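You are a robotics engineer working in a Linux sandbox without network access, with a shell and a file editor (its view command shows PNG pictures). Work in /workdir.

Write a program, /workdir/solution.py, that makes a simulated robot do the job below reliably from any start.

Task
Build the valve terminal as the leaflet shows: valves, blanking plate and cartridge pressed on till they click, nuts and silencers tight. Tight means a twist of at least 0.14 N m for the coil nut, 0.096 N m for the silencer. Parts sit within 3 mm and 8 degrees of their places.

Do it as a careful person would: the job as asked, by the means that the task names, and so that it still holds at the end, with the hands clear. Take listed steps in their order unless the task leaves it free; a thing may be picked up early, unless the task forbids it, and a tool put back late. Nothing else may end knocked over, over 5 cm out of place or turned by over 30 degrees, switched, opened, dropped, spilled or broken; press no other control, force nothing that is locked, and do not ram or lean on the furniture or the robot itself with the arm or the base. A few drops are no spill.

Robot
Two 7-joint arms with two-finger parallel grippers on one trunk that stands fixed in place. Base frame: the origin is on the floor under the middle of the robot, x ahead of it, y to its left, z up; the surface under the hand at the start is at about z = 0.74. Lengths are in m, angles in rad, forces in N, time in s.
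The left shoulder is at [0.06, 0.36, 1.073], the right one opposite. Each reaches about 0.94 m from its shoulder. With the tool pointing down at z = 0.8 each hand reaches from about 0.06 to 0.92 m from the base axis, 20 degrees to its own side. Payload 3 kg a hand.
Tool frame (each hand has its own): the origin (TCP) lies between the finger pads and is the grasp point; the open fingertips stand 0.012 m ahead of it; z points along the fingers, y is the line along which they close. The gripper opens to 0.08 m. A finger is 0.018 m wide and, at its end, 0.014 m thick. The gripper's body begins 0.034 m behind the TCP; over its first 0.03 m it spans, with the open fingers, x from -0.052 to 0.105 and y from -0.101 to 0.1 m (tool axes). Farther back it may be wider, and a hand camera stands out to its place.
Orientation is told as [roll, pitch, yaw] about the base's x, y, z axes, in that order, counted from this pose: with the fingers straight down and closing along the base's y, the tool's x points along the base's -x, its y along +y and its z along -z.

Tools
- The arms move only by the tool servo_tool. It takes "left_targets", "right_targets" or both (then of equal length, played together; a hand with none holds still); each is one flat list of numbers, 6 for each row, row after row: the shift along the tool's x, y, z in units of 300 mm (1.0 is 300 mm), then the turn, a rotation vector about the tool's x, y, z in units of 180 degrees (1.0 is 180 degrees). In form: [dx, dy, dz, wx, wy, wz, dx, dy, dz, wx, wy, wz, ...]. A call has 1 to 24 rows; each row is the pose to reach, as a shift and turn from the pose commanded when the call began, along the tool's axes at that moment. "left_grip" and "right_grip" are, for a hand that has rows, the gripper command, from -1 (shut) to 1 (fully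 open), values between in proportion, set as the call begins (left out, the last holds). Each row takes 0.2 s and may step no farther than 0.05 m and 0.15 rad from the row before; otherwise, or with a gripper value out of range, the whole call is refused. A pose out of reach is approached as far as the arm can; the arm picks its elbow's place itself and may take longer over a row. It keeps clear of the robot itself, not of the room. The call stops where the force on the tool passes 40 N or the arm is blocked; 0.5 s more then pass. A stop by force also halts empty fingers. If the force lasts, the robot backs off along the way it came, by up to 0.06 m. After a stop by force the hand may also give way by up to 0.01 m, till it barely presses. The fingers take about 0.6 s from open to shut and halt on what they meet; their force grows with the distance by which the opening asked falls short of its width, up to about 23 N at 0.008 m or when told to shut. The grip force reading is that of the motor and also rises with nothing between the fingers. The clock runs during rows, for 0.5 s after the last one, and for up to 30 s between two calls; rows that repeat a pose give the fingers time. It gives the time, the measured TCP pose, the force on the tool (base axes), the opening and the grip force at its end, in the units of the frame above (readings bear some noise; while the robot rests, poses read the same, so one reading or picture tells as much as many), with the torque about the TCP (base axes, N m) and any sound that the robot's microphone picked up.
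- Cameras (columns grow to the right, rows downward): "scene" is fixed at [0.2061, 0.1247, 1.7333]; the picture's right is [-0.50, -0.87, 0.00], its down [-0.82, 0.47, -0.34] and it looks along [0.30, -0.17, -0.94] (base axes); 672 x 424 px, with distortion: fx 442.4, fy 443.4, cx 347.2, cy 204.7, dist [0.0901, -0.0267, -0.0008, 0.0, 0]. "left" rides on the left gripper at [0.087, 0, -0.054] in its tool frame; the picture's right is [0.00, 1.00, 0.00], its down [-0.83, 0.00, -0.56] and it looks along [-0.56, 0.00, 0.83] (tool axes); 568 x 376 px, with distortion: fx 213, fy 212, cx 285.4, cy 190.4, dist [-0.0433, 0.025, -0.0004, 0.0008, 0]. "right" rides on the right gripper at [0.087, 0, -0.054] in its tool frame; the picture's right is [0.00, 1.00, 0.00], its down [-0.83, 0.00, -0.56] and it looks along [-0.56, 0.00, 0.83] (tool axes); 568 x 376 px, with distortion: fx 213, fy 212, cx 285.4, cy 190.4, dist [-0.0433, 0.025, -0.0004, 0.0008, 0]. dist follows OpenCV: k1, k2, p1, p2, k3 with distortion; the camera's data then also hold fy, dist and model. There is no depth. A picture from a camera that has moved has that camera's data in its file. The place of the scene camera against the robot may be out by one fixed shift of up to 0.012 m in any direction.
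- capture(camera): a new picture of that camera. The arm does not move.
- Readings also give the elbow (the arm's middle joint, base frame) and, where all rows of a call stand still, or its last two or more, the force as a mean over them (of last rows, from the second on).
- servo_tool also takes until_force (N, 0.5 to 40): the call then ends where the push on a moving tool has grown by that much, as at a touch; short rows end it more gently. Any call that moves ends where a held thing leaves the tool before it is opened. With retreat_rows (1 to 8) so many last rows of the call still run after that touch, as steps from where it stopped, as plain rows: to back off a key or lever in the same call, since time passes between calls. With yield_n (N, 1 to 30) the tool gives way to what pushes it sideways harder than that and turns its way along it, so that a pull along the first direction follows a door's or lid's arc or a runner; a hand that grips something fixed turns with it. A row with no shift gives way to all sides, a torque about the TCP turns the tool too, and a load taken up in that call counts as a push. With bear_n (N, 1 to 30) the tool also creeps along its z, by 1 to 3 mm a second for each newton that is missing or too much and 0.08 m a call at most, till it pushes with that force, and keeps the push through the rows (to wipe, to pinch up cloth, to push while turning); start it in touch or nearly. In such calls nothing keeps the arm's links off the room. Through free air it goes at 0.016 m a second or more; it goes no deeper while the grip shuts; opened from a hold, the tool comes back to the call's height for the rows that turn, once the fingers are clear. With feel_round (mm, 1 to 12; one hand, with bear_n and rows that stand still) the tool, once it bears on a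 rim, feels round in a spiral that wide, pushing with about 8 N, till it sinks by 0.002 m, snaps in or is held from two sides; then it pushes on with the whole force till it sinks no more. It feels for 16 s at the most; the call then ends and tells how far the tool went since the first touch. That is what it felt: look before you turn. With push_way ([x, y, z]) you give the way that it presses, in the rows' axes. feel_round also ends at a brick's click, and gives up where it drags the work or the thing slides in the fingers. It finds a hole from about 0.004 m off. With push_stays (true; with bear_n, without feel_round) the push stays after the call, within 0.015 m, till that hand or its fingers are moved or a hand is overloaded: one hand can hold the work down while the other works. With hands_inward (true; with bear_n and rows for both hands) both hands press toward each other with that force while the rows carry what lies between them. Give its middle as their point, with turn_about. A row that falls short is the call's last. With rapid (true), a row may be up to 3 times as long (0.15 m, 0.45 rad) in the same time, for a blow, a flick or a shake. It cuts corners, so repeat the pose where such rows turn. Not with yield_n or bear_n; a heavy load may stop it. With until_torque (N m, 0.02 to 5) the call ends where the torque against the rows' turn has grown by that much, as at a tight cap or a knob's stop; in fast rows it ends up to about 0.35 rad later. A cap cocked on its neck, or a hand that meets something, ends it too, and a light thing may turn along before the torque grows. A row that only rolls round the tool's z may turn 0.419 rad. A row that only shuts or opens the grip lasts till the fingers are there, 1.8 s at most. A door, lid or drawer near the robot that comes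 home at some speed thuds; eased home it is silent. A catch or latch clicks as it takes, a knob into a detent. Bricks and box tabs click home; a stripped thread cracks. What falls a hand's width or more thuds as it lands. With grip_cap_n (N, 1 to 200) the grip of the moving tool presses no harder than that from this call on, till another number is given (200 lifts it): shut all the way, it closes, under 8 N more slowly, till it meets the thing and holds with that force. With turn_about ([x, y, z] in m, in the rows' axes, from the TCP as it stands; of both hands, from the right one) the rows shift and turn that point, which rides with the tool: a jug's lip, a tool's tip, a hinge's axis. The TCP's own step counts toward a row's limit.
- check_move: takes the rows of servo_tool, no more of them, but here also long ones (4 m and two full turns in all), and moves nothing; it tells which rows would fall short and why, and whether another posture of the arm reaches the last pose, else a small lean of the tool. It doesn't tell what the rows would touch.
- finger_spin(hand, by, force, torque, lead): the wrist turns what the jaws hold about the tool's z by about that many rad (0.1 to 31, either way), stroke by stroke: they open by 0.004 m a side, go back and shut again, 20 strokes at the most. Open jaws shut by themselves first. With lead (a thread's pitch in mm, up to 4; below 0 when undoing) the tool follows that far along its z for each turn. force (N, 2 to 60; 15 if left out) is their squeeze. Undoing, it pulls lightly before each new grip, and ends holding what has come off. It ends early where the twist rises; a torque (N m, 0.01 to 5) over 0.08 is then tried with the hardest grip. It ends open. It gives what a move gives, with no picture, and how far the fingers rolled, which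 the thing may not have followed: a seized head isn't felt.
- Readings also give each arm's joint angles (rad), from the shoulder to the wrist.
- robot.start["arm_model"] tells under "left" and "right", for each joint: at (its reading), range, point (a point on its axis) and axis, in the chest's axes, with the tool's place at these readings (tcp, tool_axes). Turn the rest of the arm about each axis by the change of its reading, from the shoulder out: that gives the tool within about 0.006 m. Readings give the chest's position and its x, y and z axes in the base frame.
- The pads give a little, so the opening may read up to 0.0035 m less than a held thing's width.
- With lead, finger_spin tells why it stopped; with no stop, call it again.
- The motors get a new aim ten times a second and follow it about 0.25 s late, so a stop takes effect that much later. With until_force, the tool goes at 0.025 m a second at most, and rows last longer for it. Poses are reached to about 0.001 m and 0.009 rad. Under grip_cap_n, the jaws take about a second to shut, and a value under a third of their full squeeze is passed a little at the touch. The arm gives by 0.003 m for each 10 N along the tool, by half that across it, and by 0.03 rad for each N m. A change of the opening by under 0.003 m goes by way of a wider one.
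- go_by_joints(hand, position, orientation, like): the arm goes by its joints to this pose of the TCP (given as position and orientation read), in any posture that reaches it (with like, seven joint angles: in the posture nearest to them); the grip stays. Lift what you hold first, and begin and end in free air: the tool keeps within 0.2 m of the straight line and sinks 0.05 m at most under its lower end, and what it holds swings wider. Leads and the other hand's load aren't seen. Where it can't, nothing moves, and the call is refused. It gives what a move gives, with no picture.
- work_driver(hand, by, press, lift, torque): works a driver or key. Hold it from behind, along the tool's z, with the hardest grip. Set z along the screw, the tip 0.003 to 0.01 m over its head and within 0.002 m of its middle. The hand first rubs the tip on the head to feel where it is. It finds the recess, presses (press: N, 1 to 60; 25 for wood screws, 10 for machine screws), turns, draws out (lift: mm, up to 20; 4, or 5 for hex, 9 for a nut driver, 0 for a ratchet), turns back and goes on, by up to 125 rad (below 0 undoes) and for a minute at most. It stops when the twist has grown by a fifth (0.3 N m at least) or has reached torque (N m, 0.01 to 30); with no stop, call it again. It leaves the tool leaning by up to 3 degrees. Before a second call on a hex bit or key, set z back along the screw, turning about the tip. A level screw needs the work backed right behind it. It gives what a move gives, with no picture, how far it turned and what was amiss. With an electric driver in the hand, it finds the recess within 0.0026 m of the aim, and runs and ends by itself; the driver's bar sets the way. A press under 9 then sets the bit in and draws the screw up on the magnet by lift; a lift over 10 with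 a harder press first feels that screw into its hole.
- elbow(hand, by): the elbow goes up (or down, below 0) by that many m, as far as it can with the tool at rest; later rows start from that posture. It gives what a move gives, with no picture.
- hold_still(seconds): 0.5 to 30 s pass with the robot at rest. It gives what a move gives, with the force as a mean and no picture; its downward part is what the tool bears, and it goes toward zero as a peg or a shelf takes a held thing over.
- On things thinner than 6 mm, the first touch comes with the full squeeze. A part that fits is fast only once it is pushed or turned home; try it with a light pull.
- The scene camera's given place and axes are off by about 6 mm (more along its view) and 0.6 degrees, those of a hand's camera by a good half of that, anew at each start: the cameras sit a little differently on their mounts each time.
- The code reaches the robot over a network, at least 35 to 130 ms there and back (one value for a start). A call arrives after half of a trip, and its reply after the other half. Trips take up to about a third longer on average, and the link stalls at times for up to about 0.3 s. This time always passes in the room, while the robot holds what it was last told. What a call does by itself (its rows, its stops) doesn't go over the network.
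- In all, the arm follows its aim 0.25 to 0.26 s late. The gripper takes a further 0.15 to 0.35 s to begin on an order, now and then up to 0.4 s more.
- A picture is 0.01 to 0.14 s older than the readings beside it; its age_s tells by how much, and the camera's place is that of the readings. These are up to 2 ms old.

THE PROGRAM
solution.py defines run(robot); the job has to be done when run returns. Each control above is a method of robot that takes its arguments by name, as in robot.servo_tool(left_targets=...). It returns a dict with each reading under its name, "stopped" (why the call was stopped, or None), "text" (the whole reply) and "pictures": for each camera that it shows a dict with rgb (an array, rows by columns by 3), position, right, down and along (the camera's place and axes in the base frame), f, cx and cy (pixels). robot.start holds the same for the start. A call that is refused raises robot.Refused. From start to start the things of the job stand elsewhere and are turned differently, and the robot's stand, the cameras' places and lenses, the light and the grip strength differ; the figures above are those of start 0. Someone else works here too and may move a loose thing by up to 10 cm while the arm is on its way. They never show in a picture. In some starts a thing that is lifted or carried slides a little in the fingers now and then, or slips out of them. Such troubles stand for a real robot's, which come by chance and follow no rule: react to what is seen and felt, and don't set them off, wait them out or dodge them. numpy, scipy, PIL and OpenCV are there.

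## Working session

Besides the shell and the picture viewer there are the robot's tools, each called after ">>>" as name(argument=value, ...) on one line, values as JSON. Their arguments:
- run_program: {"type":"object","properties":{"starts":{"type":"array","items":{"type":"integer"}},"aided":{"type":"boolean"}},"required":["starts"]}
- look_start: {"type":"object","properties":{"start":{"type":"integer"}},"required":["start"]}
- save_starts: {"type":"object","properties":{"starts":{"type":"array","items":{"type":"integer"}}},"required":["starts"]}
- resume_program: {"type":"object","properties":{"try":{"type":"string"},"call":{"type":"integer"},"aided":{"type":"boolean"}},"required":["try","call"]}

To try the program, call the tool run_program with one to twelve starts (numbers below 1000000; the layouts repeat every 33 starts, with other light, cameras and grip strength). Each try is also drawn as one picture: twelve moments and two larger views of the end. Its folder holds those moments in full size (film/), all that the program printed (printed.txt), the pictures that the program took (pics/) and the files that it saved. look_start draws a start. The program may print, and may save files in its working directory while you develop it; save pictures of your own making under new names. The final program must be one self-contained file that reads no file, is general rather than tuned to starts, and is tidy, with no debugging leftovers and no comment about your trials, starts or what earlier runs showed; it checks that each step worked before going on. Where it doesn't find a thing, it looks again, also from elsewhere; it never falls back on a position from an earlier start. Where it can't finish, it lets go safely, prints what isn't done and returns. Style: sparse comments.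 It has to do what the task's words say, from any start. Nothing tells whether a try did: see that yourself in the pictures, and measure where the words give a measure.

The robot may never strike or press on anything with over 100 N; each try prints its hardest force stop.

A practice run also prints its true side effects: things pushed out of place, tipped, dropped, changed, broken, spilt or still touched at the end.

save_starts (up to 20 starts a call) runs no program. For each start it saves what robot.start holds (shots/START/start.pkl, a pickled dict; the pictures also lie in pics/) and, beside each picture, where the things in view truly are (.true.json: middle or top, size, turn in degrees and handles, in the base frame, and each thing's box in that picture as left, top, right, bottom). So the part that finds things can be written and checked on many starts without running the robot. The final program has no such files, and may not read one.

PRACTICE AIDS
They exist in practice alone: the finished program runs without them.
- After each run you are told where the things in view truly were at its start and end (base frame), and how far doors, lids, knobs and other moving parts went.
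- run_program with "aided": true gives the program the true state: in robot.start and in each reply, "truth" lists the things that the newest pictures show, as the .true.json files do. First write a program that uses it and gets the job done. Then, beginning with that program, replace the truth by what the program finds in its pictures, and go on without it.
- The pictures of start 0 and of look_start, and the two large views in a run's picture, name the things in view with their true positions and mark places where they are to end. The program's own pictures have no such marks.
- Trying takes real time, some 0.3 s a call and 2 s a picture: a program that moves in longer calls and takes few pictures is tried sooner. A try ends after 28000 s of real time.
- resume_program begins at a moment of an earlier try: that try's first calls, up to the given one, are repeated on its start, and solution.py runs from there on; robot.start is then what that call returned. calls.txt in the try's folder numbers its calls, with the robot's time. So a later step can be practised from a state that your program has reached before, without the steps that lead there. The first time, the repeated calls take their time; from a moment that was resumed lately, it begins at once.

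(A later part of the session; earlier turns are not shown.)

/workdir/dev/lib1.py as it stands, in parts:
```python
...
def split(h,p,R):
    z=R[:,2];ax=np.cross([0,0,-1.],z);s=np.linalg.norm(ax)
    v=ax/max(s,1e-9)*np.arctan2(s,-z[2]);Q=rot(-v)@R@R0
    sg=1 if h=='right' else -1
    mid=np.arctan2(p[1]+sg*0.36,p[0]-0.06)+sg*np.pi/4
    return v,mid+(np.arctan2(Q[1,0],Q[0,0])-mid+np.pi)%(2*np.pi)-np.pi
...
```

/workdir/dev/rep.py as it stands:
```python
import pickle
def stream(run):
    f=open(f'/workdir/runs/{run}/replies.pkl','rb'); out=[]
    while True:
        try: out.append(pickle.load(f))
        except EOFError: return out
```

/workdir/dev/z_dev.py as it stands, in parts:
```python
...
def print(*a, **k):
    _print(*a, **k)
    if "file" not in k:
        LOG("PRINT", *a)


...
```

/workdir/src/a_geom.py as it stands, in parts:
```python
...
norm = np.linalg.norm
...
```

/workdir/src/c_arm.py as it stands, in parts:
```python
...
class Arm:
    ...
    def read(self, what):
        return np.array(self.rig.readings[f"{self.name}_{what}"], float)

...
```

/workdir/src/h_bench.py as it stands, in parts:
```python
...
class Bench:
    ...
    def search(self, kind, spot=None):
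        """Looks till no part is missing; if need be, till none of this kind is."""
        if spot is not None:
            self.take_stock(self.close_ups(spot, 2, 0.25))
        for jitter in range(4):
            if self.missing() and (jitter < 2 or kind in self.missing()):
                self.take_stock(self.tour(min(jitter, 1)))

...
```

>>> run_program(starts=[9,10,11,12,13,15,16,17,19,20,22,18], aided=true)

```text
start 9: the program ran to its end; ended at 5978 s after 4688 calls; force stops 0; side effects: none; picture: runs/016_start9/film.png
truly, at the start (base frame, m): solenoid coil middle [0.528, -0.042, 0.761], turned 56.0 degrees; solenoid coil middle [0.522, -0.123, 0.76], turned 21.0 degrees; solenoid coil middle [0.843, -0.222, 0.764], turned 55.0 degrees; red valve middle [0.819, 0.219, 0.781], turned 78.0 degrees; yellow valve middle [0.839, 0.133, 0.781], turned -130.0 degrees; green valve middle [0.675, 0.228, 0.781], turned -34.0 degrees; coil nut middle [0.684, 0.305, 0.746], turned 117.0 degrees; coil nut middle [0.651, 0.089, 0.754], turned -91.0 degrees; coil nut middle [0.686, -0.144, 0.754], turned 102.0 degrees; blanking plate middle [0.565, 0.245, 0.756], turned -10.0 degrees; silencer middle [0.729, 0.178, 0.766], turned -55.0 degrees; silencer middle [0.563, 0.08, 0.766], turned -34.0 degrees; supply cartridge middle [0.776, -0.189, 0.763], turned 106.0 degrees; lab shirt middle [0.657, 0.491, 0.79]; valve kit board middle [0.706, 0.01, 0.748], turned -90.0 degrees; valve manifold middle [0.741, 0.01, 0.77], turned -90.0 degrees
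truly, at the end (base frame, m): solenoid coil middle [0.777, 0.083, 0.826], turned -97.0 degrees; solenoid coil middle [0.776, 0.033, 0.826], turned -96.0 degrees; solenoid coil middle [0.775, -0.017, 0.826], turned -96.0 degrees; red valve middle [0.764, 0.084, 0.819], turned -92.0 degrees; yellow valve middle [0.763, 0.034, 0.819], turned -93.0 degrees; green valve middle [0.763, -0.016, 0.819], turned -92.0 degrees; coil nut middle [0.769, -0.016, 0.848], turned 5.0 degrees; coil nut middle [0.77, 0.084, 0.848], turned -51.0 degrees; coil nut middle [0.769, 0.034, 0.848], turned -161.0 degrees; blanking plate middle [0.762, -0.066, 0.795], turned -90.0 degrees; silencer middle [0.707, -0.052, 0.798], turned 41.0 degrees; silencer middle [0.708, 0.072, 0.798], turned 90.0 degrees; supply cartridge middle [0.708, 0.01, 0.795], turned 124.0 degrees; lab shirt middle [0.657, 0.491, 0.79]; folded lab shirt middle [0.705, -0.444, 0.769], turned -89.0 degrees; folded lab shirt middle [0.722, -0.439, 0.749], turned -91.0 degrees
Mishap: the green valve slipped out of the fingers.
Mishap: the coil did not go on.
Mishap: the coil nut is not tight yet.
Mishap: the coil nut is not tight yet.
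Mishap: the coil nut is not tight yet.
Mishap: the coil nut is not tight yet.
Mishap: the coil nut is not tight yet.
Mishap: the coil nut is not tight yet.
Mishap: the coil nut is not tight yet.
Mishap: the coil nut is not tight yet.
Mishap: the coil nut is not tight yet.
Mishap: the coil nut is not tight yet.
Mishap: the coil nut is not tight yet.
Mishap: the coil nut is not tight yet.
Mishap: the coil nut is not tight yet.
Mishap: the coil nut is not tight yet.
Mishap: the coil nut is not tight yet.
Mishap: the coil nut is not tight yet.
Mishap: the coil nut is not tight yet.
The valve terminal is built.
sim 5978 s, cpu 158 s, 4688 calls

start 10: the program ran to its end; ended at 1628 s after 1055 calls; force stops 0; side effects: none; picture: runs/016_start10/film.png
truly, at the start (base frame, m): solenoid coil middle [0.737, -0.173, 0.764], turned -57.0 degrees; solenoid coil middle [0.428, -0.093, 0.761], turned 105.0 degrees; solenoid coil middle [0.579, -0.172, 0.764], turned 28.0 degrees; red valve middle [0.594, 0.291, 0.781], turned -46.0 degrees; yellow valve middle [0.513, 0.327, 0.781], turned 162.0 degrees; green valve middle [0.721, 0.258, 0.781], turned 31.0 degrees; coil nut middle [0.462, 0.22, 0.754], turned 68.0 degrees; coil nut middle [0.663, -0.104, 0.754], turned -135.0 degrees; coil nut middle [0.458, -0.178, 0.754], turned 103.0 degrees; blanking plate middle [0.491, -0.024, 0.756], turned -20.0 degrees; silencer middle [0.547, 0.052, 0.766], turned -173.0 degrees; silencer middle [0.416, 0.024, 0.759], turned 146.0 degrees; supply cartridge middle [0.458, 0.084, 0.763], turned -110.0 degrees; folded lab shirt middle [0.605, -0.394, 0.769], turned -89.0 degrees; valve manifold middle [0.641, 0.06, 0.77], turned -90.0 degrees; folded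 lab shirt middle [0.622, -0.389, 0.749], turned -91.0 degrees
truly, at the end (base frame, m): solenoid coil middle [0.676, 0.035, 0.826], turned -94.0 degrees; solenoid coil middle [0.676, 0.085, 0.826], turned -95.0 degrees; solenoid coil middle [0.676, 0.134, 0.826], turned -95.0 degrees; red valve middle [0.663, 0.135, 0.819], turned -92.0 degrees; yellow valve middle [0.663, 0.085, 0.819], turned -92.0 degrees; green valve middle [0.663, 0.035, 0.819], turned -91.0 degrees; coil nut middle [0.669, 0.085, 0.848], turned 171.0 degrees; coil nut middle [0.669, 0.035, 0.848], turned 106.0 degrees; coil nut middle [0.669, 0.135, 0.848], turned -9.0 degrees; blanking plate middle [0.662, -0.015, 0.795], turned -90.0 degrees; silencer middle [0.607, -0.001, 0.798], turned -167.0 degrees; silencer middle [0.608, 0.123, 0.798], turned -83.0 degrees; supply cartridge middle [0.608, 0.061, 0.795], turned -124.0 degrees; lab shirt middle [0.557, 0.541, 0.79]; folded lab shirt middle [0.605, -0.394, 0.769], turned -89.0 degrees; lab shirt middle [0.777, 0.542, 0.79]
The valve terminal is built.
sim 1628 s, cpu 84 s, 1055 calls

start 11: the program ran to its end; ended at 4321 s after 3383 calls; force stops 0; side effects: none; picture: runs/016_start11/film.png
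truly, at the start (base frame, m): solenoid coil middle [0.562, -0.255, 0.764], turned 118.0 degrees; solenoid coil middle [0.568, -0.108, 0.764], turned -90.0 degrees; solenoid coil middle [0.808, -0.348, 0.764], turned -35.0 degrees; red valve middle [0.714, 0.077, 0.781], turned -90.0 degrees; yellow valve middle [0.501, -0.153, 0.781], turned -123.0 degrees; green valve middle [0.512, 0.12, 0.781], turned 171.0 degrees; coil nut middle [0.505, -0.003, 0.754], turned -118.0 degrees; coil nut middle [0.462, -0.015, 0.746], turned 124.0 degrees; coil nut middle [0.592, -0.153, 0.754], turned 38.0 degrees; blanking plate middle [0.524, -0.05, 0.756], turned 104.0 degrees; silencer middle [0.806, -0.087, 0.766], turned -143.0 degrees; silencer middle [0.626, -0.355, 0.766], turned 42.0 degrees; supply cartridge middle [0.799, -0.274, 0.763], turned -133.0 degrees; lab shirt middle [0.607, 0.341, 0.79]; valve kit board middle [0.656, -0.14, 0.748], turned -90.0 degrees; valve manifold middle [0.691, -0.14, 0.77], turned -90.0 degrees
truly, at the end (base frame, m): solenoid coil middle [0.727, -0.116, 0.826], turned -98.0 degrees; solenoid coil middle [0.727, -0.066, 0.826], turned -98.0 degrees; solenoid coil middle [0.726, -0.165, 0.826], turned -94.0 degrees; red valve middle [0.714, -0.065, 0.819], turned -93.0 degrees; yellow valve middle [0.714, -0.115, 0.819], turned -93.0 degrees; green valve middle [0.713, -0.165, 0.819], turned -92.0 degrees; coil nut middle [0.719, -0.165, 0.848], turned 37.0 degrees; coil nut middle [0.72, -0.065, 0.848], turned 106.0 degrees; coil nut middle [0.72, -0.115, 0.848], turned -161.0 degrees; blanking plate middle [0.713, -0.215, 0.795], turned -91.0 degrees; silencer middle [0.659, -0.077, 0.798], turned -54.0 degrees; silencer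 middle [0.658, -0.201, 0.798], turned 16.0 degrees; supply cartridge middle [0.658, -0.139, 0.795], turned -125.0 degrees; lab shirt middle [0.607, 0.341, 0.79]; folded lab shirt middle [0.655, -0.594, 0.769], turned -89.0 degrees; wash basket middle [0.721, 0.335, 0.77], turned 90.0 degrees
Mishap: the coil nut is not tight yet.
Mishap: the coil nut is not tight yet.
Mishap: the coil nut is not tight yet.
Mishap: the coil nut is not tight yet.
Mishap: the coil nut is not tight yet.
Mishap: the coil nut is not tight yet.
Mishap: the coil nut is not tight yet.
Mishap: the coil nut is not tight yet.
Mishap: the coil nut is not tight yet.
Mishap: the coil nut is not tight yet.
Mishap: the coil nut is not tight yet.
Mishap: the coil nut is not tight yet.
The valve terminal is built.
sim 4321 s, cpu 113 s, 3383 calls

start 12: the program ran to its end; ended at 1610 s after 1051 calls; force stops 1, the hardest at 40 N; side effects: none; picture: runs/016_start12/film.png
truly, at the start (base frame, m): solenoid coil middle [0.539, 0.076, 0.764], turned -137.0 degrees; solenoid coil middle [0.729, -0.204, 0.764], turned 35.0 degrees; solenoid coil middle [0.647, -0.232, 0.764], turned 171.0 degrees; red valve middle [0.718, 0.264, 0.781], turned 7.0 degrees; yellow valve middle [0.429, 0.126, 0.778], turned 115.0 degrees; green valve middle [0.493, -0.073, 0.781], turned 137.0 degrees; coil nut middle [0.756, -0.025, 0.754], turned -17.0 degrees; coil nut middle [0.446, 0.231, 0.754], turned -134.0 degrees; coil nut middle [0.418, -0.074, 0.746], turned 25.0 degrees; blanking plate middle [0.752, 0.205, 0.756], turned -61.0 degrees; silencer middle [0.564, 0.308, 0.759], turned -112.0 degrees; silencer middle [0.45, -0.132, 0.766], turned -149.0 degrees; supply cartridge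 middle [0.467, 0.05, 0.763], turned -81.0 degrees; lab shirt middle [0.557, 0.491, 0.79]; wash basket middle [0.671, 0.485, 0.77], turned 90.0 degrees; valve manifold middle [0.641, 0.01, 0.77], turned -90.0 degrees
truly, at the end (base frame, m): solenoid coil middle [0.676, 0.085, 0.826], turned -93.0 degrees; solenoid coil middle [0.676, -0.015, 0.826], turned -94.0 degrees; solenoid coil middle [0.676, 0.035, 0.826], turned -95.0 degrees; red valve middle [0.663, 0.086, 0.819], turned -92.0 degrees; yellow valve middle [0.663, 0.036, 0.819], turned -93.0 degrees; green valve middle [0.663, -0.014, 0.819], turned -92.0 degrees; coil nut middle [0.669, 0.085, 0.848], turned -104.0 degrees; coil nut middle [0.669, -0.015, 0.848], turned -59.0 degrees; coil nut middle [0.669, 0.035, 0.848], turned 28.0 degrees; blanking plate middle [0.663, -0.064, 0.795], turned -90.0 degrees; silencer middle [0.608, -0.051, 0.798], turned 153.0 degrees; silencer middle [0.608, 0.073, 0.798], turned 65.0 degrees; supply cartridge middle [0.608, 0.011, 0.795], turned -98.0 degrees; lab shirt middle [0.557, 0.491, 0.79]; folded lab shirt middle [0.605, -0.444, 0.769], turned -89.0 degrees; lab shirt middle [0.777, 0.492, 0.79]
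The valve terminal is built.
sim 1610 s, cpu 109 s, 1051 calls

start 13: the program ran to its end; ended at 4257 s after 3066 calls; force stops 0; side effects: none; picture: runs/016_start13/film.png
truly, at the start (base frame, m): solenoid coil middle [0.465, -0.132, 0.764], turned -7.0 degrees; solenoid coil middle [0.547, -0.166, 0.764], turned -19.0 degrees; solenoid coil middle [0.484, -0.205, 0.764], turned 155.0 degrees; red valve middle [0.428, 0.077, 0.778], turned 130.0 degrees; yellow valve middle [0.738, 0.111, 0.781], turned 150.0 degrees; green valve middle [0.428, 0.136, 0.778], turned 72.0 degrees; coil nut middle [0.593, 0.301, 0.75], turned -133.0 degrees; coil nut middle [0.53, -0.069, 0.754], turned -158.0 degrees; coil nut middle [0.417, -0.089, 0.746], turned -105.0 degrees; blanking plate middle [0.493, 0.27, 0.756], turned 6.0 degrees; silencer middle [0.537, 0.257, 0.766], turned 30.0 degrees; silencer middle [0.767, 0.013, 0.766], turned 91.0 degrees; supply cartridge middle [0.433, -0.211, 0.756], turned -122.0 degrees; valve manifold middle [0.641, 0.01, 0.77], turned -90.0 degrees; folded lab shirt middle [0.605, -0.444, 0.769], turned -89.0 degrees; valve kit board middle [0.606, 0.01, 0.748], turned -90.0 degrees
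truly, at the end (base frame, m): solenoid coil middle [0.677, 0.084, 0.826], turned -97.0 degrees; solenoid coil middle [0.676, 0.034, 0.826], turned -95.0 degrees; solenoid coil middle [0.676, -0.015, 0.826], turned -96.0 degrees; red valve middle [0.664, 0.085, 0.819], turned -92.0 degrees; yellow valve middle [0.663, 0.035, 0.819], turned -92.0 degrees; green valve middle [0.663, -0.015, 0.819], turned -92.0 degrees; coil nut middle [0.669, -0.015, 0.848], turned -102.0 degrees; coil nut middle [0.669, 0.035, 0.848], turned -86.0 degrees; coil nut middle [0.67, 0.085, 0.848], turned -89.0 degrees; blanking plate middle [0.663, -0.065, 0.795], turned -90.0 degrees; silencer middle [0.609, 0.073, 0.798], turned -156.0 degrees; silencer middle [0.608, -0.051, 0.798], turned 73.0 degrees; supply cartridge middle [0.608, 0.011, 0.795], turned -145.0 degrees; lab shirt middle [0.557, 0.491, 0.79]; folded lab shirt middle [0.605, -0.444, 0.769], turned -89.0 degrees; lab shirt middle [0.777, 0.492, 0.79]
Mishap: the red valve slipped out of the fingers.
Mishap: the yellow valve slipped out of the fingers.
Mishap: the green valve slipped out of the fingers.
Mishap: the coil slipped out of the fingers.
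Mishap: the coil nut is not tight yet.
Mishap: the coil nut is not tight yet.
Mishap: the coil nut is not tight yet.
Mishap: the coil nut is not tight yet.
Mishap: the coil nut is not tight yet.
Mishap: the coil nut is not tight yet.
Mishap: the coil nut is not tight yet.
Mishap: the coil nut is not tight yet.
Mishap: the silencer slipped out of the fingers.
The valve terminal is built.
sim 4257 s, cpu 258 s, 3066 calls

start 15: the program ran to its end; ended at 2021 s after 1380 calls; force stops 0; side effects: none; picture: runs/016_start15/film.png
truly, at the start (base frame, m): solenoid coil middle [0.696, -0.173, 0.764], turned -62.0 degrees; solenoid coil middle [0.446, -0.165, 0.764], turned 153.0 degrees; solenoid coil middle [0.557, -0.276, 0.764], turned 40.0 degrees; red valve middle [0.468, -0.098, 0.781], turned -88.0 degrees; yellow valve middle [0.398, 0.059, 0.781], turned -76.0 degrees; green valve middle [0.696, -0.046, 0.781], turned 80.0 degrees; coil nut middle [0.393, -0.077, 0.754], turned 138.0 degrees; coil nut middle [0.442, -0.03, 0.754], turned 83.0 degrees; coil nut middle [0.382, -0.322, 0.75], turned -81.0 degrees; blanking plate middle [0.535, 0.096, 0.756], turned -70.0 degrees; silencer middle [0.49, 0.209, 0.759], turned 162.0 degrees; silencer middle [0.699, -0.318, 0.766], turned -21.0 degrees; supply cartridge middle [0.364, -0.018, 0.756], turned 97.0 degrees; valve manifold middle [0.591, -0.09, 0.77], turned -90.0 degrees; valve kit board middle [0.556, -0.09, 0.748], turned -90.0 degrees; folded lab shirt middle [0.555, -0.544, 0.769], turned -89.0 degrees
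truly, at the end (base frame, m): solenoid coil middle [0.626, -0.115, 0.826], turned -96.0 degrees; solenoid coil middle [0.626, -0.015, 0.826], turned -94.0 degrees; solenoid coil middle [0.626, -0.066, 0.826], turned -94.0 degrees; red valve middle [0.613, -0.015, 0.819], turned -92.0 degrees; yellow valve middle [0.613, -0.065, 0.819], turned -92.0 degrees; green valve middle [0.613, -0.115, 0.819], turned -92.0 degrees; coil nut middle [0.619, -0.015, 0.848], turned -39.0 degrees; coil nut middle [0.619, -0.115, 0.848], turned -147.0 degrees; coil nut middle [0.619, -0.065, 0.848], turned 25.0 degrees; blanking plate middle [0.613, -0.165, 0.795], turned -91.0 degrees; silencer middle [0.558, -0.152, 0.798], turned 130.0 degrees; silencer middle [0.558, -0.028, 0.798], turned 2.0 degrees; supply cartridge middle [0.558, -0.09, 0.795], turned 79.0 degrees; lab shirt middle [0.727, 0.392, 0.79]; folded lab shirt middle [0.555, -0.544, 0.769], turned -89.0 degrees; lab shirt middle [0.507, 0.391, 0.79]
Mishap: the red valve slipped out of the fingers.
Mishap: the coil did not go on.
Mishap: the coil nut is not tight yet.
Mishap: the coil nut slipped out of the fingers.
Mishap: the coil nut slipped out of the fingers.
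The valve terminal is built.
sim 2021 s, cpu 150 s, 1380 calls

start 16: the program ran to its end; ended at 1464 s after 1027 calls; force stops 0; side effects: none; picture: runs/016_start16/film.png
truly, at the start (base frame, m): solenoid coil middle [0.455, -0.064, 0.764], turned 25.0 degrees; solenoid coil middle [0.74, -0.384, 0.764], turned -117.0 degrees; solenoid coil middle [0.446, -0.314, 0.764], turned 139.0 degrees; red valve middle [0.687, 0.096, 0.781], turned 141.0 degrees; yellow valve middle [0.485, -0.148, 0.781], turned -64.0 degrees; green valve middle [0.754, 0.086, 0.781], turned 81.0 degrees; coil nut middle [0.535, -0.377, 0.754], turned 151.0 degrees; coil nut middle [0.418, -0.222, 0.746], turned 2.0 degrees; coil nut middle [0.541, 0.091, 0.754], turned -29.0 degrees; blanking plate middle [0.43, 0.101, 0.754], turned -153.0 degrees; silencer middle [0.598, 0.084, 0.766], turned 32.0 degrees; silencer middle [0.556, -0.119, 0.766], turned 120.0 degrees; supply cartridge middle [0.758, -0.308, 0.763], turned -128.0 degrees; valve manifold middle [0.641, -0.14, 0.77], turned -90.0 degrees; valve kit board middle [0.606, -0.14, 0.748], turned -90.0 degrees; folded lab shirt middle [0.605, -0.594, 0.769], turned -89.0 degrees
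truly, at the end (base frame, m): solenoid coil middle [0.676, -0.115, 0.826], turned -95.0 degrees; solenoid coil middle [0.676, -0.165, 0.826], turned -93.0 degrees; solenoid coil middle [0.676, -0.066, 0.826], turned -95.0 degrees; red valve middle [0.663, -0.065, 0.819], turned -93.0 degrees; yellow valve middle [0.663, -0.115, 0.819], turned -92.0 degrees; green valve middle [0.663, -0.165, 0.819], turned -92.0 degrees; coil nut middle [0.669, -0.115, 0.848], turned 70.0 degrees; coil nut middle [0.669, -0.065, 0.848], turned 21.0 degrees; coil nut middle [0.669, -0.165, 0.848], turned 72.0 degrees; blanking plate middle [0.662, -0.215, 0.795], turned -90.0 degrees; silencer middle [0.608, -0.202, 0.798], turned -7.0 degrees; silencer middle [0.608, -0.078, 0.798], turned 117.0 degrees; supply cartridge middle [0.608, -0.14, 0.795], turned -105.0 degrees; lab shirt middle [0.557, 0.341, 0.79]; folded lab shirt middle [0.605, -0.594, 0.769], turned -89.0 degrees; lab shirt middle [0.777, 0.341, 0.79]
The valve terminal is built.
sim 1464 s, cpu 80 s, 1027 calls

start 17: the program ran to its end; ended at 1495 s after 1005 calls; force stops 0; side effects: none; picture: runs/016_start17/film.png
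truly, at the start (base frame, m): solenoid coil middle [0.37, -0.165, 0.756], turned -169.0 degrees; solenoid coil middle [0.401, -0.078, 0.764], turned -2.0 degrees; solenoid coil middle [0.458, -0.326, 0.764], turned -142.0 degrees; red valve middle [0.708, 0.01, 0.781], turned 21.0 degrees; yellow valve middle [0.429, 0.098, 0.781], turned -90.0 degrees; green valve middle [0.398, 0.157, 0.781], turned -141.0 degrees; coil nut middle [0.377, 0.055, 0.746], turned -138.0 degrees; coil nut middle [0.449, -0.176, 0.754], turned -60.0 degrees; coil nut middle [0.46, -0.264, 0.754], turned -111.0 degrees; blanking plate middle [0.641, 0.124, 0.756], turned -32.0 degrees; silencer middle [0.707, -0.067, 0.766], turned 133.0 degrees; silencer middle [0.676, -0.282, 0.766], turned -136.0 degrees; supply cartridge middle [0.548, -0.258, 0.763], turned 123.0 degrees; folded lab shirt middle [0.555, -0.544, 0.769], turned -89.0 degrees; folded lab shirt middle [0.572, -0.539, 0.749], turned -91.0 degrees; lab shirt middle [0.507, 0.391, 0.79]
truly, at the end (base frame, m): solenoid coil middle [0.627, -0.015, 0.826], turned -92.0 degrees; solenoid coil middle [0.626, -0.065, 0.826], turned -94.0 degrees; solenoid coil middle [0.626, -0.115, 0.826], turned -95.0 degrees; red valve middle [0.613, -0.015, 0.819], turned -92.0 degrees; yellow valve middle [0.613, -0.065, 0.819], turned -92.0 degrees; green valve middle [0.613, -0.115, 0.819], turned -92.0 degrees; coil nut middle [0.619, -0.115, 0.848], turned 47.0 degrees; coil nut middle [0.619, -0.065, 0.848], turned 56.0 degrees; coil nut middle [0.619, -0.015, 0.848], turned 12.0 degrees; blanking plate middle [0.613, -0.165, 0.795], turned -90.0 degrees; silencer middle [0.558, -0.028, 0.798], turned -58.0 degrees; silencer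 middle [0.558, -0.152, 0.798], turned -94.0 degrees; supply cartridge middle [0.558, -0.09, 0.795], turned 134.0 degrees; lab shirt middle [0.727, 0.391, 0.79]; lab shirt middle [0.507, 0.391, 0.79]; folded lab shirt middle [0.555, -0.544, 0.769], turned -89.0 degrees
Mishap: the coil did not go on.
The valve terminal is built.
sim 1495 s, cpu 106 s, 1005 calls

start 19: the program ran to its end; ended at 1789 s after 1083 calls; force stops 0; side effects: none; picture: runs/016_start19/film.png
truly, at the start (base frame, m): solenoid coil middle [0.602, -0.351, 0.764], turned -112.0 degrees; solenoid coil middle [0.826, -0.381, 0.764], turned 102.0 degrees; solenoid coil middle [0.598, -0.293, 0.764], turned -162.0 degrees; red valve middle [0.513, 0.101, 0.775], turned 24.0 degrees; yellow valve middle [0.572, -0.061, 0.781], turned -170.0 degrees; green valve middle [0.861, -0.094, 0.781], turned 10.0 degrees; coil nut middle [0.534, -0.196, 0.751], turned 33.0 degrees; coil nut middle [0.853, -0.011, 0.754], turned -168.0 degrees; coil nut middle [0.841, -0.226, 0.754], turned -3.0 degrees; blanking plate middle [0.741, 0.064, 0.756], turned -77.0 degrees; silencer middle [0.582, -0.207, 0.766], turned 130.0 degrees; silencer middle [0.523, -0.355, 0.759], turned -65.0 degrees; supply cartridge middle [0.675, -0.314, 0.763], turned -76.0 degrees; lab shirt middle [0.657, 0.341, 0.79]; valve kit board middle [0.706, -0.14, 0.748], turned -90.0 degrees; valve manifold middle [0.741, -0.14, 0.77], turned -90.0 degrees
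truly, at the end (base frame, m): solenoid coil middle [0.776, -0.166, 0.826], turned -92.0 degrees; solenoid coil middle [0.776, -0.065, 0.826], turned -92.0 degrees; solenoid coil middle [0.776, -0.116, 0.826], turned -95.0 degrees; red valve middle [0.763, -0.065, 0.819], turned -92.0 degrees; yellow valve middle [0.763, -0.115, 0.819], turned -92.0 degrees; green valve middle [0.763, -0.165, 0.819], turned -92.0 degrees; coil nut middle [0.769, -0.165, 0.848], turned 147.0 degrees; coil nut middle [0.769, -0.065, 0.848], turned -118.0 degrees; coil nut middle [0.769, -0.115, 0.848], turned 25.0 degrees; blanking plate middle [0.763, -0.215, 0.795], turned -90.0 degrees; silencer middle [0.708, -0.202, 0.798], turned 5.0 degrees; silencer middle [0.708, -0.078, 0.798], turned -16.0 degrees; supply cartridge middle [0.708, -0.14, 0.795], turned -57.0 degrees; lab shirt middle [0.657, 0.341, 0.79]; folded lab shirt middle [0.705, -0.594, 0.769], turned -89.0 degrees; wash basket middle [0.771, 0.335, 0.77], turned 90.0 degrees
Mishap: the coil slipped out of the fingers.
Mishap: the coil slipped out of the fingers.
Mishap: the coil slipped out of the fingers.
The valve terminal is built.
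sim 1789 s, cpu 169 s, 1083 calls

start 20: the program ran to its end; ended at 1913 s after 1288 calls; force stops 3, the hardest at 40 N; side effects: none; picture: runs/016_start20/film.png
truly, at the start (base frame, m): solenoid coil middle [0.795, -0.144, 0.764], turned -165.0 degrees; solenoid coil middle [0.482, -0.254, 0.762], turned -95.0 degrees; solenoid coil middle [0.567, -0.266, 0.764], turned 145.0 degrees; red valve middle [0.658, 0.17, 0.781], turned 93.0 degrees; yellow valve middle [0.601, 0.075, 0.781], turned -94.0 degrees; green valve middle [0.79, 0.014, 0.781], turned 155.0 degrees; coil nut middle [0.589, 0.004, 0.754], turned -176.0 degrees; coil nut middle [0.476, -0.148, 0.746], turned -71.0 degrees; coil nut middle [0.57, -0.212, 0.754], turned 11.0 degrees; blanking plate middle [0.747, 0.121, 0.756], turned 117.0 degrees; silencer middle [0.52, -0.034, 0.766], turned -10.0 degrees; silencer middle [0.531, -0.111, 0.766], turned -88.0 degrees; supply cartridge middle [0.608, -0.151, 0.763], turned 171.0 degrees; valve manifold middle [0.691, -0.09, 0.77], turned -90.0 degrees; valve kit board middle [0.656, -0.09, 0.748], turned -90.0 degrees; folded lab shirt middle [0.655, -0.544, 0.769], turned -89.0 degrees
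truly, at the end (base frame, m): solenoid coil middle [0.725, -0.066, 0.826], turned -95.0 degrees; solenoid coil middle [0.724, -0.116, 0.826], turned -93.0 degrees; solenoid coil middle [0.724, -0.016, 0.826], turned -93.0 degrees; red valve middle [0.711, -0.016, 0.819], turned -92.0 degrees; yellow valve middle [0.711, -0.066, 0.819], turned -92.0 degrees; green valve middle [0.711, -0.116, 0.819], turned -92.0 degrees; coil nut middle [0.717, -0.066, 0.848], turned 135.0 degrees; coil nut middle [0.717, -0.116, 0.848], turned -76.0 degrees; coil nut middle [0.717, -0.016, 0.848], turned 90.0 degrees; blanking plate middle [0.711, -0.166, 0.795], turned -90.0 degrees; silencer middle [0.656, -0.029, 0.798], turned 34.0 degrees; silencer middle [0.656, -0.153, 0.798], turned 157.0 degrees; supply cartridge middle [0.656, -0.091, 0.795], turned 172.0 degrees; lab shirt middle [0.607, 0.391, 0.79]; folded lab shirt middle [0.655, -0.544, 0.769], turned -89.0 degrees; folded lab shirt middle [0.672, -0.539, 0.749], turned -91.0 degrees
Mishap: the coil slipped out of the fingers.
Mishap: the coil slipped out of the fingers.
Mishap: the right hand did not get through.
Mishap: the right hand did not get through.
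Mishap: the right hand did not get through.
Mishap: the right hand did not get through.
Mishap: the right hand did not get through.
Mishap: the right hand did not get through.
Mishap: the right hand did not get through.
Mishap: the right hand did not get through.
Mishap: the right hand did not get through.
Mishap: the right hand did not get through.
Not done: silencer.
sim 1913 s, cpu 143 s, 1288 calls

start 22: the program ran to its end; ended at 1458 s after 969 calls; force stops 0; side effects: none; picture: runs/016_start22/film.png
truly, at the start (base frame, m): solenoid coil middle [0.578, -0.307, 0.764], turned 174.0 degrees; solenoid coil middle [0.466, -0.307, 0.764], turned -90.0 degrees; solenoid coil middle [0.534, -0.111, 0.764], turned 131.0 degrees; red valve middle [0.467, 0.203, 0.778], turned -37.0 degrees; yellow valve middle [0.454, 0.094, 0.781], turned 35.0 degrees; green valve middle [0.651, 0.183, 0.781], turned -65.0 degrees; coil nut middle [0.421, 0.036, 0.746], turned 114.0 degrees; coil nut middle [0.418, -0.07, 0.746], turned -36.0 degrees; coil nut middle [0.713, 0.12, 0.754], turned 70.0 degrees; blanking plate middle [0.646, 0.118, 0.756], turned 108.0 degrees; silencer middle [0.556, 0.2, 0.759], turned -9.0 degrees; silencer middle [0.696, -0.302, 0.766], turned 79.0 degrees; supply cartridge middle [0.728, -0.201, 0.763], turned -150.0 degrees; lab shirt middle [0.557, 0.391, 0.79]; valve manifold middle [0.641, -0.09, 0.77], turned -90.0 degrees; wash basket middle [0.671, 0.385, 0.77], turned 90.0 degrees
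truly, at the end (base frame, m): solenoid coil middle [0.676, -0.016, 0.826], turned -93.0 degrees; solenoid coil middle [0.676, -0.066, 0.826], turned -92.0 degrees; solenoid coil middle [0.676, -0.115, 0.826], turned -95.0 degrees; red valve middle [0.663, -0.015, 0.819], turned -92.0 degrees; yellow valve middle [0.663, -0.065, 0.819], turned -92.0 degrees; green valve middle [0.663, -0.115, 0.819], turned -92.0 degrees; coil nut middle [0.669, -0.065, 0.848], turned -51.0 degrees; coil nut middle [0.669, -0.015, 0.848], turned 167.0 degrees; coil nut middle [0.669, -0.115, 0.848], turned 66.0 degrees; blanking plate middle [0.663, -0.165, 0.795], turned -90.0 degrees; silencer middle [0.608, -0.152, 0.798], turned -93.0 degrees; silencer middle [0.608, -0.028, 0.798], turned 138.0 degrees; supply cartridge middle [0.608, -0.09, 0.795], turned -142.0 degrees; lab shirt middle [0.557, 0.391, 0.79]; folded lab shirt middle [0.605, -0.544, 0.769], turned -89.0 degrees; lab shirt middle [0.777, 0.392, 0.79]
The valve terminal is built.
sim 1458 s, cpu 83 s, 969 calls

start 18: the program ran to its end; ended at 2155 s after 1475 calls; force stops 4, the hardest at 40 N; side effects: none; picture: runs/016_start18/film.png
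truly, at the start (base frame, m): solenoid coil middle [0.485, 0.056, 0.763], turned -135.0 degrees; solenoid coil middle [0.568, -0.175, 0.764], turned 133.0 degrees; solenoid coil middle [0.464, -0.08, 0.753], turned 85.0 degrees; red valve middle [0.529, 0.117, 0.781], turned -88.0 degrees; yellow valve middle [0.623, 0.141, 0.781], turned -169.0 degrees; green valve middle [0.699, 0.1, 0.781], turned -118.0 degrees; coil nut middle [0.773, 0.13, 0.754], turned 12.0 degrees; coil nut middle [0.721, 0.16, 0.754], turned 84.0 degrees; coil nut middle [0.637, 0.075, 0.754], turned 70.0 degrees; blanking plate middle [0.472, -0.007, 0.748], turned 167.0 degrees; silencer middle [0.593, -0.102, 0.766], turned 92.0 degrees; silencer middle [0.742, -0.321, 0.766], turned -166.0 degrees; supply cartridge middle [0.714, -0.286, 0.763], turned -73.0 degrees; lab shirt middle [0.607, 0.391, 0.79]; wash basket middle [0.721, 0.385, 0.77], turned 90.0 degrees; lab shirt middle [0.827, 0.392, 0.79]
truly, at the end (base frame, m): solenoid coil middle [0.724, -0.066, 0.826], turned -93.0 degrees; solenoid coil middle [0.724, -0.016, 0.826], turned -94.0 degrees; solenoid coil middle [0.724, -0.116, 0.826], turned -95.0 degrees; red valve middle [0.711, -0.015, 0.819], turned -92.0 degrees; yellow valve middle [0.711, -0.065, 0.819], turned -92.0 degrees; green valve middle [0.711, -0.115, 0.819], turned -92.0 degrees; coil nut middle [0.717, -0.116, 0.848], turned -38.0 degrees; coil nut middle [0.717, -0.066, 0.848], turned 54.0 degrees; coil nut middle [0.717, -0.016, 0.848], turned -174.0 degrees; blanking plate middle [0.71, -0.165, 0.795], turned -90.0 degrees; silencer middle [0.656, -0.028, 0.798], turned 90.0 degrees; silencer middle [0.655, -0.152, 0.798], turned -71.0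 degrees; supply cartridge middle [0.656, -0.09, 0.795], turned -60.0 degrees; lab shirt middle [0.607, 0.391, 0.79]; folded lab shirt middle [0.655, -0.544, 0.769], turned -89.0 degrees; wash basket middle [0.721, 0.385, 0.77], turned 90.0 degrees
Mishap: something is in the way to the blanking plate.
Mishap: the coil did not go on.
Mishap: the right hand did not get through.
Mishap: the right hand did not get through.
Mishap: the right hand did not get through.
Mishap: the right hand did not get through.
Mishap: the right hand did not get through.
Mishap: the right hand did not get through.
Mishap: the right hand did not get through.
Mishap: the right hand did not get through.
Mishap: the right hand did not get through.
Mishap: the right hand did not get through.
Not done: silencer.
sim 2155 s, cpu 134 s, 1475 calls
```

```bash
cd /workdir; cat > dev/t_tight.py <<'E'
import sys,re
for run in sys.argv[1:]:
    print('==',run); line='';on=False;n=0
    for l in open(f'/workdir/runs/{run}/log.txt'):
        w=l.split()
        if 'screwed' in l: on=True; line='S%s:'%w[3]; y0=None; n=0; last=None; continue
        if on and w[2]=='roll':
            m=re.search(r'\] (-?[\d.]+) \d+ yaw (-?\d+)',l)
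            if m:
                y=int(m[2]); y0=y if y0 is None else y0
                if last and int(w[0])-last>1 and not tw: line+=' |'
                line+=' %d'%round(float(m[1])*100)+('(%d)'%((y0-y+180)%360-180) if n%6==0 else ''); n+=1; last=int(w[0]); tw=False
        elif on and w[2]=='twist': line+='<%s>'%w[3][:4]; tw=True
        elif on and w[2]=='heard:': line+=' '+w[3]
        elif on and w[2] in('prod','PRINT','press'): print(line[:420], 'END(%d)'%((y0-y+180)%360-180)); on=False
E
python3 dev/t_tight.py 016_start10 016_start16 016_start22 | cut -c1-440; python3 dev/t_tight.py 016_start9 | head -4
```

```text
== 016_start10
S6.01: 8(0) 14 19<11.7> 28<12.7> 20<12.0> 16 12(5) 18<12.0> 20<13.2> 25<15.0> 20<14.2> 25<14.2> 18(8)<13.5> 8 12 20<12.7> 19<13.2> 18<12.0> 25(10)<15.0> 16 14 13 15 23<13.7> 21(12)<13.5> 19<14.2> 17 20<14.5> 23<14.7> 30<16.7> 23(14)<17.5> 24<16.2> 15 12 20<15.2> 26<14.7> 24(16)<16.5> 26<17.7> END(16)
S6.02: 0(0) 9 18<9.25> 21<11.7> 17 19<12.5> 14(6) 21<11.5> 22<12.0> 24<12.5> 28<14.2> 19<13.2> 17(9) 10 15 23<12.2> 24<14.7> 21<13.0> 23(11)<13.7> 19<12.7> 13 17 17 20<13.2> 18(12)<11.5> 19<14.0> 20<12.2> 19<10.7> 26<16.5> 34<19.0> snap END(14)
S6.01: 0(0) 12 16 12 12 20<10.0> 18(10)<10.5> 22<12.7> 18<10.2> 14 17 21<11.5> 21(16)<12.7> 25<16.2> 23<16.7> 24<12.7> 20<14.0> 10 | 17(19) 18<11.2> 25<14.0> 29<17.2> 26<16.0> 19<11.7> 15(21) 11 20<12.2> 26<16.2> 24<12.7> 18<12.5> 14(23) 21<15.0> 26<16.7> 27<18.7> END(24)
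S2.97: 9(0) 19<4.50> 15<8.00> 10 15<12.7> 24<21.5> END(10)
S3.03: 17(0)<12.2> 25<21.2> END(3)
== 016_start16
S6.01: pop 13(0) 14 18<9.75> 22<11.5> 23 snap<9.00> 18<7.00> 17(13) 24<11.0> 24<10.7> 27<11.7> 29<12.0> 29<12.5> 23(19)<11.0> 8 16 19<10.7> 19<9.00> 20<8.50> 21(20)<12.7> 17 14 10 19<12.7> 23<12.5> 20(21)<8.75> 14 18<6.25> 22<15.0> 32<16.5> 30<15.0> 25(23)<13.0> 15 15 16 13 19<10.5> 30(24)<14.0> 29<13.2> 20<13.2> 17<12.7> 13 18<15.2> 25(25)<12.7> 17<13.7> 22<13.7> 22<10.7> 23<15.5> 32<15.7> 28(26)<17.0> 22<18.0> END(27)
S6.02: 2(0) 10 15 17 20<8.75> 16 25(15)<16.0> 28<15.5> 34<17.0> 23<11.2> 24<14.2> 20<12.7> 8(21) 16 25<14.7> 27<15.5> 24<18.0> 14 | 20(23)<15.2> 16 18<11.7> 21<16.5> 24<15.2> 16 22(25)<16.7> 12 22<16.0> 34<22.0> END(26)
S6.01: 2(0) 9 17 11 15 14 26(15)<11.0> 22<12.0> 29<9.75> 25<14.7> 19<11.5> 15 15(20) 18<12.5> 21<13.0> pop 26<18.2> snap END(21)
S2.97: 13(0)<9.25> 6 19<8.00> 16<15.2> END(9)
S2.98: 9(0) 15<12.2> 20<19.0> END(7)
== 016_start22
S6.01: snap 9(0) 9 9 12 14 15 16(14) 22<9.00> 20<9.50> 22<11.0> 17 2 9(17) 15 20<9.00> 16 15 14 | 10(18) 7 11 17 22<7.00> 12 10(19) 15 22<11.5> 23<11.2> 22<11.5> 14 12(21) 13 15 18<12.0> 16 9 pop | 21(23)<17.0> 14 12 19<13.5> 23<14.7> 15 15(24) 14 20<14.7> 26<14.5> 29<18.7> END(26)
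S6.02: 2(0) 9 15 18<9.00> 25<11.2> 23<13.5> 28(14)<14.2> 21<9.25> 17 14 12 19<13.0> 24(16)<13.7> 17 19<10.2> 14 14 27<14.7> 16(17) 20<12.2> 25<14.5> 18<14.7> 14 14 24(19)<14.7> 31<19.5> snap END(20)
S6.02: 3(0) 16 19<9.25> 19<10.0> 26<13.5> 25<12.2> 24(14)<14.5> 23<13.0> 18<13.0> 14 13 20<14.2> 20(16)<12.7> 21<12.0> 18<10.2> 16 22<15.0> 27<16.7> 16(19) 19<14.5> 22<16.0> 19<13.7> 15 20<7.50> 24(20)<15.0> 28<15.0> 24<19.5> END(21)
S3.03: 15(0)<13.2> 14<9.25> 20<21.2> END(3)
S3.14: 12(0) 15<8.50> 5 17<9.00> 22<13.2> 20<15.0> END(1)
== 016_start9
S6.03: 2(0) 9 6 4 6 10 12(9) 10 8 9 7 10 15(13) 15 14 10 3 10 | 11(14) 12 16 13 9 4 4(15) 7 14 9 11 9 8(16) 13 12 11 10 10 | 9(17) 9 13 18<9.00> 7 9 3(18) 9 12 15 8 8 4(18) 11 17<9.00> 18<9.50> 9 11 | 11(19) 7 8 13 13 9 5(20) 1 8 15 10 9 8(20) 12 16<10.2> 16<9.75> 13 11 | 14(21) 10 11 10 10 13 4(21) 4 5 9 13 17<10.7> 13(22) 4 10 19<9.75> 13 13 END(23)
S5.72: 3(0) 10 7 12 14 16 10(1) 7 4 13 16 14 7(1) 10 7 14 19<13.0> 11 | 14(2) 6 14 11 13 15 12(2) 11 -2 3 10 13 13(3) 5 9 17 18<11.5> 13 | 12(3) 13 5 10 10 14 9(3) 8 6 6 9 12 8(4) 11 2 13 19<12.0> 12 | 9(4) 15 7 11 15 16<13.0> 9(4) 7 9 5 10 18<10.2> 11(5) 10 9 12 17<10.0> 15 | 17(5)<13.0> 10 10 9 13 17<10.2> 21(6)<14.2> 9 11 3 8 9 16(6)<12.7> 14 9 12 13 18<12.2> END(6)
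S5.72: 3(0) 8 8 3 8 15 21(1)<11.7> 13 11 5 8 12 7(1) 16 8 9 18<11.7> 21<14.7> 13(1) 8 10 4 7 15 19(1)<13.0> 12 11 6 7 14 14(2) 14 10 6 14 20<13.0> 10(2) 15 8 8 9 14 18(2)<14.2> 15 5 10 2 10 17(3)<13.0> 18<11.2> 13 12 11 20<14.5> 9(3) 21<14.7> 17<12.7> 9 6 10 19(3)<13.2> 14 14 7 -2 8 14(3) 8 11 7 12 14 | 5(3) 14 8 9 7 3 17(4)<13.2> 16<12.7> 12 7 4 11 16(4)<13.7> 11 10 5 11 12 END(4)
```

```bash
cd /workdir; cat > dev/t_yaw.py <<'E'
import sys,re,numpy as np
exec(open('dev/rep.py').read())
adv={'roll':[], 'hold':[]}
for run in sys.argv[1:]:
    s=stream(run); L=open(f'runs/{run}/log.txt').read().splitlines()
    marks=[int(l.split()[0]) for l in L if 'screwed' in l and float(l.split()[3])>5.9]
    for m in marks[:3]:
        r=s[m][2]; h='left' if 'left_targets' in s[m][1] else 'right'; p=np.array(r[h+'_position'])
        def yaw(i,name):
            c=[x for x in s[i][2]['truth'] if name in x['name'] and 'kit' not in x['name'] and 'manif' not in x['name']]
            t=min(c,key=lambda x:np.linalg.norm(np.array(x['centre'])-p)); return t['yaw']
        out='%s pre(c%d v%d) '%(run[4:],yaw(m-12,'solenoid')+90,yaw(m-12,'valve')+90); n0=yaw(m,'nut'); k=0
        out+='S(c%d v%d)'%(yaw(m,'solenoid')+90,yaw(m,'valve')+90)
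        for i in range(m+1,min(m+300,len(s))):
            n,kw,r=s[i]
            if n=='capture': break
            d=(yaw(i-1,'nut')-yaw(i,'nut')+180)%360-180
            if n=='hold_still' and k<10: adv['hold'].append(d)
            if n=='servo_tool' and kw.get(h+'_grip')==-1 and not kw.get('rapid'):
                k+=1
                if k<=10: adv['roll'].append(d)
                if k in(3,6,9,12,18,24,36): out+=' %d:n%d c%d v%d'%(k,(n0-yaw(i,'nut')+180)%360-180,yaw(i,'solenoid')+90,yaw(i,'valve')+90)
            if kw.get('rapid') and kw.get(h+'_grip')==-1: break
        print(out)
print({k:(len(v),np.mean(v)) for k,v in adv.items()})
E
python3 dev/t_yaw.py 016_start10 016_start16 016_start22 016_start9 016_start17 016_start19
```

```text
start10 pre(c-3 v-2) S(c1 v2) 3:n6 c-3 v-2 6:n10 c-4 v-2 9:n11 c-4 v-3 12:n13 c-5 v-3 18:n15 c-5 v-2 24:n16 c-5 v-3 36:n20 c-6 v-3
start10 pre(c-3 v-2) S(c2 v2) 3:n5 c-3 v-3 6:n8 c-3 v-3 9:n10 c-4 v-3 12:n12 c-4 v-3 18:n13 c-4 v-3 24:n15 c-5 v-3
start10 pre(c-2 v-2) S(c2 v2) 3:n11 c-2 v-3 6:n12 c-2 v-3 9:n18 c-3 v-3 12:n19 c-3 v-3 18:n23 c-3 v-2 24:n25 c-4 v-3
start16 pre(c-2 v-2) S(c-2 v-2) 3:n11 c-2 v-2 6:n16 c-3 v-2 9:n18 c-3 v-2 12:n21 c-3 v-2 18:n22 c-4 v-2 24:n24 c-4 v-2 36:n26 c-5 v-2
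start16 pre(c-4 v-2) S(c1 v2) 3:n11 c-4 v-2 6:n17 c-4 v-2 9:n23 c-5 v-3 12:n25 c-5 v-3 18:n27 c-5 v-2 24:n29 c-6 v-3
start16 pre(c-2 v-2) S(c-2 v-2) 3:n12 c-2 v-2 6:n17 c-2 v-2 9:n23 c-2 v-2 12:n24 c-3 v-2
start22 pre(c-1 v-2) S(c-1 v-1) 3:n12 c-1 v-1 6:n15 c-1 v-2 9:n20 c-1 v-2 12:n21 c-1 v-1 18:n22 c-1 v-2 24:n23 c-2 v-2 36:n25 c-2 v-2
start22 pre(c-1 v-2) S(c4 v2) 3:n10 c-1 v-2 6:n17 c-2 v-3 9:n19 c-2 v-3 12:n19 c-2 v-3 18:n21 c-2 v-3 24:n23 c-3 v-2
start22 pre(c-3 v-2) S(c1 v2) 3:n11 c-3 v-3 6:n17 c-4 v-3 9:n19 c-4 v-3 12:n20 c-4 v-3 18:n22 c-5 v-3 24:n24 c-5 v-3
start9 pre(c-3 v-2) S(c1 v2) 3:n11 c-3 v-2 6:n11 c-3 v-2 9:n16 c-4 v-2 12:n16 c-4 v-2 18:n17 c-4 v-2 24:n18 c-4 v-2 36:n20 c-4 v-2
start9 pre(c-2 v-2) S(c2 v2) 3:n5 c-2 v-3 6:n8 c-3 v-3 9:n9 c-3 v-3 12:n10 c-3 v-3 18:n11 c-3 v-3 24:n11 c-3 v-3 36:n13 c-4 v-3
start9 pre(c-2 v-2) S(c2 v2) 3:n8 c-2 v-3 6:n15 c-2 v-3 9:n16 c-2 v-3 12:n16 c-3 v-3 18:n17 c-3 v-3 24:n18 c-3 v-3 36:n19 c-3 v-3
start17 pre(c0 v-2) S(c5 v2) 3:n11 c0 v-2 6:n12 c0 v-2 9:n17 c0 v-2 12:n18 c0 v-2 18:n21 c-1 v-2 24:n23 c-2 v-3 36:n27 c-2 v-3
start17 pre(c-2 v-1) S(c2 v2) 3:n10 c-2 v-2 6:n11 c-3 v-3 9:n16 c-3 v-3 12:n16 c-3 v-3 18:n19 c-4 v-2 24:n22 c-4 v-3
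start17 pre(c-3 v-2) S(c1 v2) 3:n11 c-4 v-3 6:n16 c-4 v-3 9:n17 c-4 v-2 12:n18 c-5 v-3
start19 pre(c-1 v-2) S(c3 v2) 3:n11 c-1 v-2 6:n18 c-2 v-3 9:n21 c-2 v-2 12:n22 c-3 v-3
start19 pre(c-2 v-2) S(c-2 v-2) 3:n12 c-3 v-2 6:n19 c-3 v-2 9:n23 c-3 v-2 12:n24 c-3 v-2 18:n25 c-4 v-2 24:n26 c-4 v-2 36:n30 c-5 v-2
start19 pre(c0 v-2) S(c3 v2) 3:n8 c-1 v-3 6:n16 c-2 v-3 9:n18 c-2 v-3 12:n20 c-3 v-3
{'roll': (180, np.float64(1.6888888888888889)), 'hold': (280, np.float64(0.05))}
```

```bash
cd /workdir; for s in 18 20; do echo == $s; grep -n -E "STOP|get through|berth|unwound" runs/016_start$s/log.txt | cut -c1-130 | tail -22 | head -14; n=$(grep -n -m1 "get through" runs/016_start$s/log.txt | cut -d: -f1); sed -n "$((n-9)),$((n+1))p" runs/016_start$s/log.txt | cut -c1-200; done
```

```text
== 18
230: 530  836.0 berth right [-0.33  0.06 -0.04  1.8   0.    1.28 -0.37]
313: 716 1114.8 berth left [-0.06  0.06  0.01  1.8   0.    1.28 -0.06]
467:1132 1712.8 STOP stopped in row 3 (right hand): the held thing left the tool; the commanded pose is now the measured one
468:1132 1712.8 PRINT Mishap: the right hand did not get through.
479:1170 1761.7 STOP stopped in row 2 (right hand): the force on the tool passed its limit at 40 N (the readings are from after th
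480:1170 1761.7 PRINT Mishap: the right hand did not get through.
491:1204 1805.5 STOP stopped in row 2 (right hand): the force on the tool passed its limit at 40 N (the readings are from after th
492:1204 1805.5 PRINT Mishap: the right hand did not get through.
503:1244 1855.7 STOP stopped in row 2 (right hand): the force on the tool passed its limit at 40 N (the readings are from after th
504:1244 1855.7 PRINT Mishap: the right hand did not get through.
515:1274 1897.0 STOP stopped in row 3 (right hand): the held thing left the tool; the commanded pose is now the measured one
516:1274 1897.0 PRINT Mishap: the right hand did not get through.
527:1312 1945.3 STOP stopped in row 3 (right hand): the held thing left the tool; the commanded pose is now the measured one
528:1312 1945.3 PRINT Mishap: the right hand did not get through.
1109 1673.0 roll 1.61  [-33.35 -61.93  66.27] 15.10 [-0.3  0.2  0.1] -0.02 5 yaw 70
1113 1679.7 roll 1.60  [-33.15 -62.13  66.47] 15.20 [ 0.4 -0.7  0.8] -0.02 5 yaw -22
1116 1685.7 roll 1.60  [-33.25 -61.83  66.97] 15.00 [ 0.7  0.2 -0.4] -0.04 5 yaw -114
1119 1691.5 roll 1.61  [-33.65 -61.83  66.17] 15.00 [-0.3   3.4   0.49] -0.03 5 yaw 154
1122 1697.3 roll 1.60  [-33.85 -61.93  65.87] 14.60 [-0.4 -0.1  0.7] 0.01 5 yaw 62
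1125 1703.0 roll 1.60  [-33.85 -62.03  66.27] 15.10 [-1.2  0.1 -0.6] 0.00 5 yaw -30
1130 1710.2 roll 0.80 the amount [-33.26 -61.63  67.27] 14.60 [0.7 1.2 0.9] 0.01 5 yaw -70
1130 1710.2 screwed 2.97
1132 1712.8 STOP stopped in row 3 (right hand): the held thing left the tool; the commanded pose is now the measured one
1132 1712.8 PRINT Mishap: the right hand did not get through.
1141 1724.4 roll 0.14 the amount [-33.26 -61.33  67.47] 14.70 [-1.5 -0.5  1.7] 0.02 5 yaw -76
== 20
119: 285  502.8 STOP stopped in row 7 (right hand): the held thing left the tool; the commanded pose is now the measured one
314: 779 1236.9 STOP stopped in row 1 (right hand): the force on the tool passed its limit at 40 N (the readings are from after th
367: 958 1496.8 STOP stopped in row 3 (right hand): the held thing left the tool; the commanded pose is now the measured one
368: 958 1496.8 PRINT Mishap: the right hand did not get through.
379: 993 1540.6 STOP stopped in row 2 (right hand): the force on the tool passed its limit at 40 N (the readings are from after th
380: 993 1540.6 PRINT Mishap: the right hand did not get through.
391:1025 1581.4 STOP stopped in row 3 (right hand): the held thing left the tool; the commanded pose is now the measured one
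392:1025 1581.4 PRINT Mishap: the right hand did not get through.
403:1058 1623.9 STOP stopped in row 3 (right hand): the held thing left the tool; the commanded pose is now the measured one
404:1058 1623.9 PRINT Mishap: the right hand did not get through.
415:1093 1668.3 STOP stopped in row 3 (right hand): the held thing left the tool; the commanded pose is now the measured one
416:1093 1668.3 PRINT Mishap: the right hand did not get through.
427:1128 1711.3 STOP stopped in row 3 (right hand): the held thing left the tool; the commanded pose is now the measured one
428:1128 1711.3 PRINT Mishap: the right hand did not get through.
 937 1459.6 roll 1.61  [-32.19 -62.37  66.28] 14.50 [ 0.2 -0.7 -0.4] -0.02 5 yaw -58
 940 1465.5 roll 1.60  [-32.29 -62.37  66.18] 14.60 [-0.1 -0.8 -0.1] -0.01 5 yaw -151
 943 1471.2 roll 1.61  [-32.49 -62.57  65.98] 15.00 [ 0.1 -0.  -0.1] -0.02 5 yaw 117
 947 1477.6 roll 1.60  [-31.79 -62.77  66.88] 14.70 [ 2.4  -2.1   1.01] -0.03 5 yaw 25
 950 1483.2 roll 1.60  [-32.99 -62.27  66.58] 14.60 [ 0.2 -0.2  0. ] 0.02 5 yaw -67
 953 1489.0 roll 1.61  [-32.7  -62.27  67.08] 14.60 [-0.  -0.2  0.6] -0.02 5 yaw -159
 956 1494.3 roll 0.83 the amount [-32.29 -62.07  66.58] 14.90 [0.5 0.6 0.4] 0.04 5 yaw 156
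 956 1494.3 screwed 2.98
 958 1496.8 STOP stopped in row 3 (right hand): the held thing left the tool; the commanded pose is now the measured one
 958 1496.8 PRINT Mishap: the right hand did not get through.
 964 1505.1 roll 0.01 the amount [-32.8  -62.07  67.38] 14.30 [-0.8 -0.5  0.7] 0.00 5 yaw 156
```

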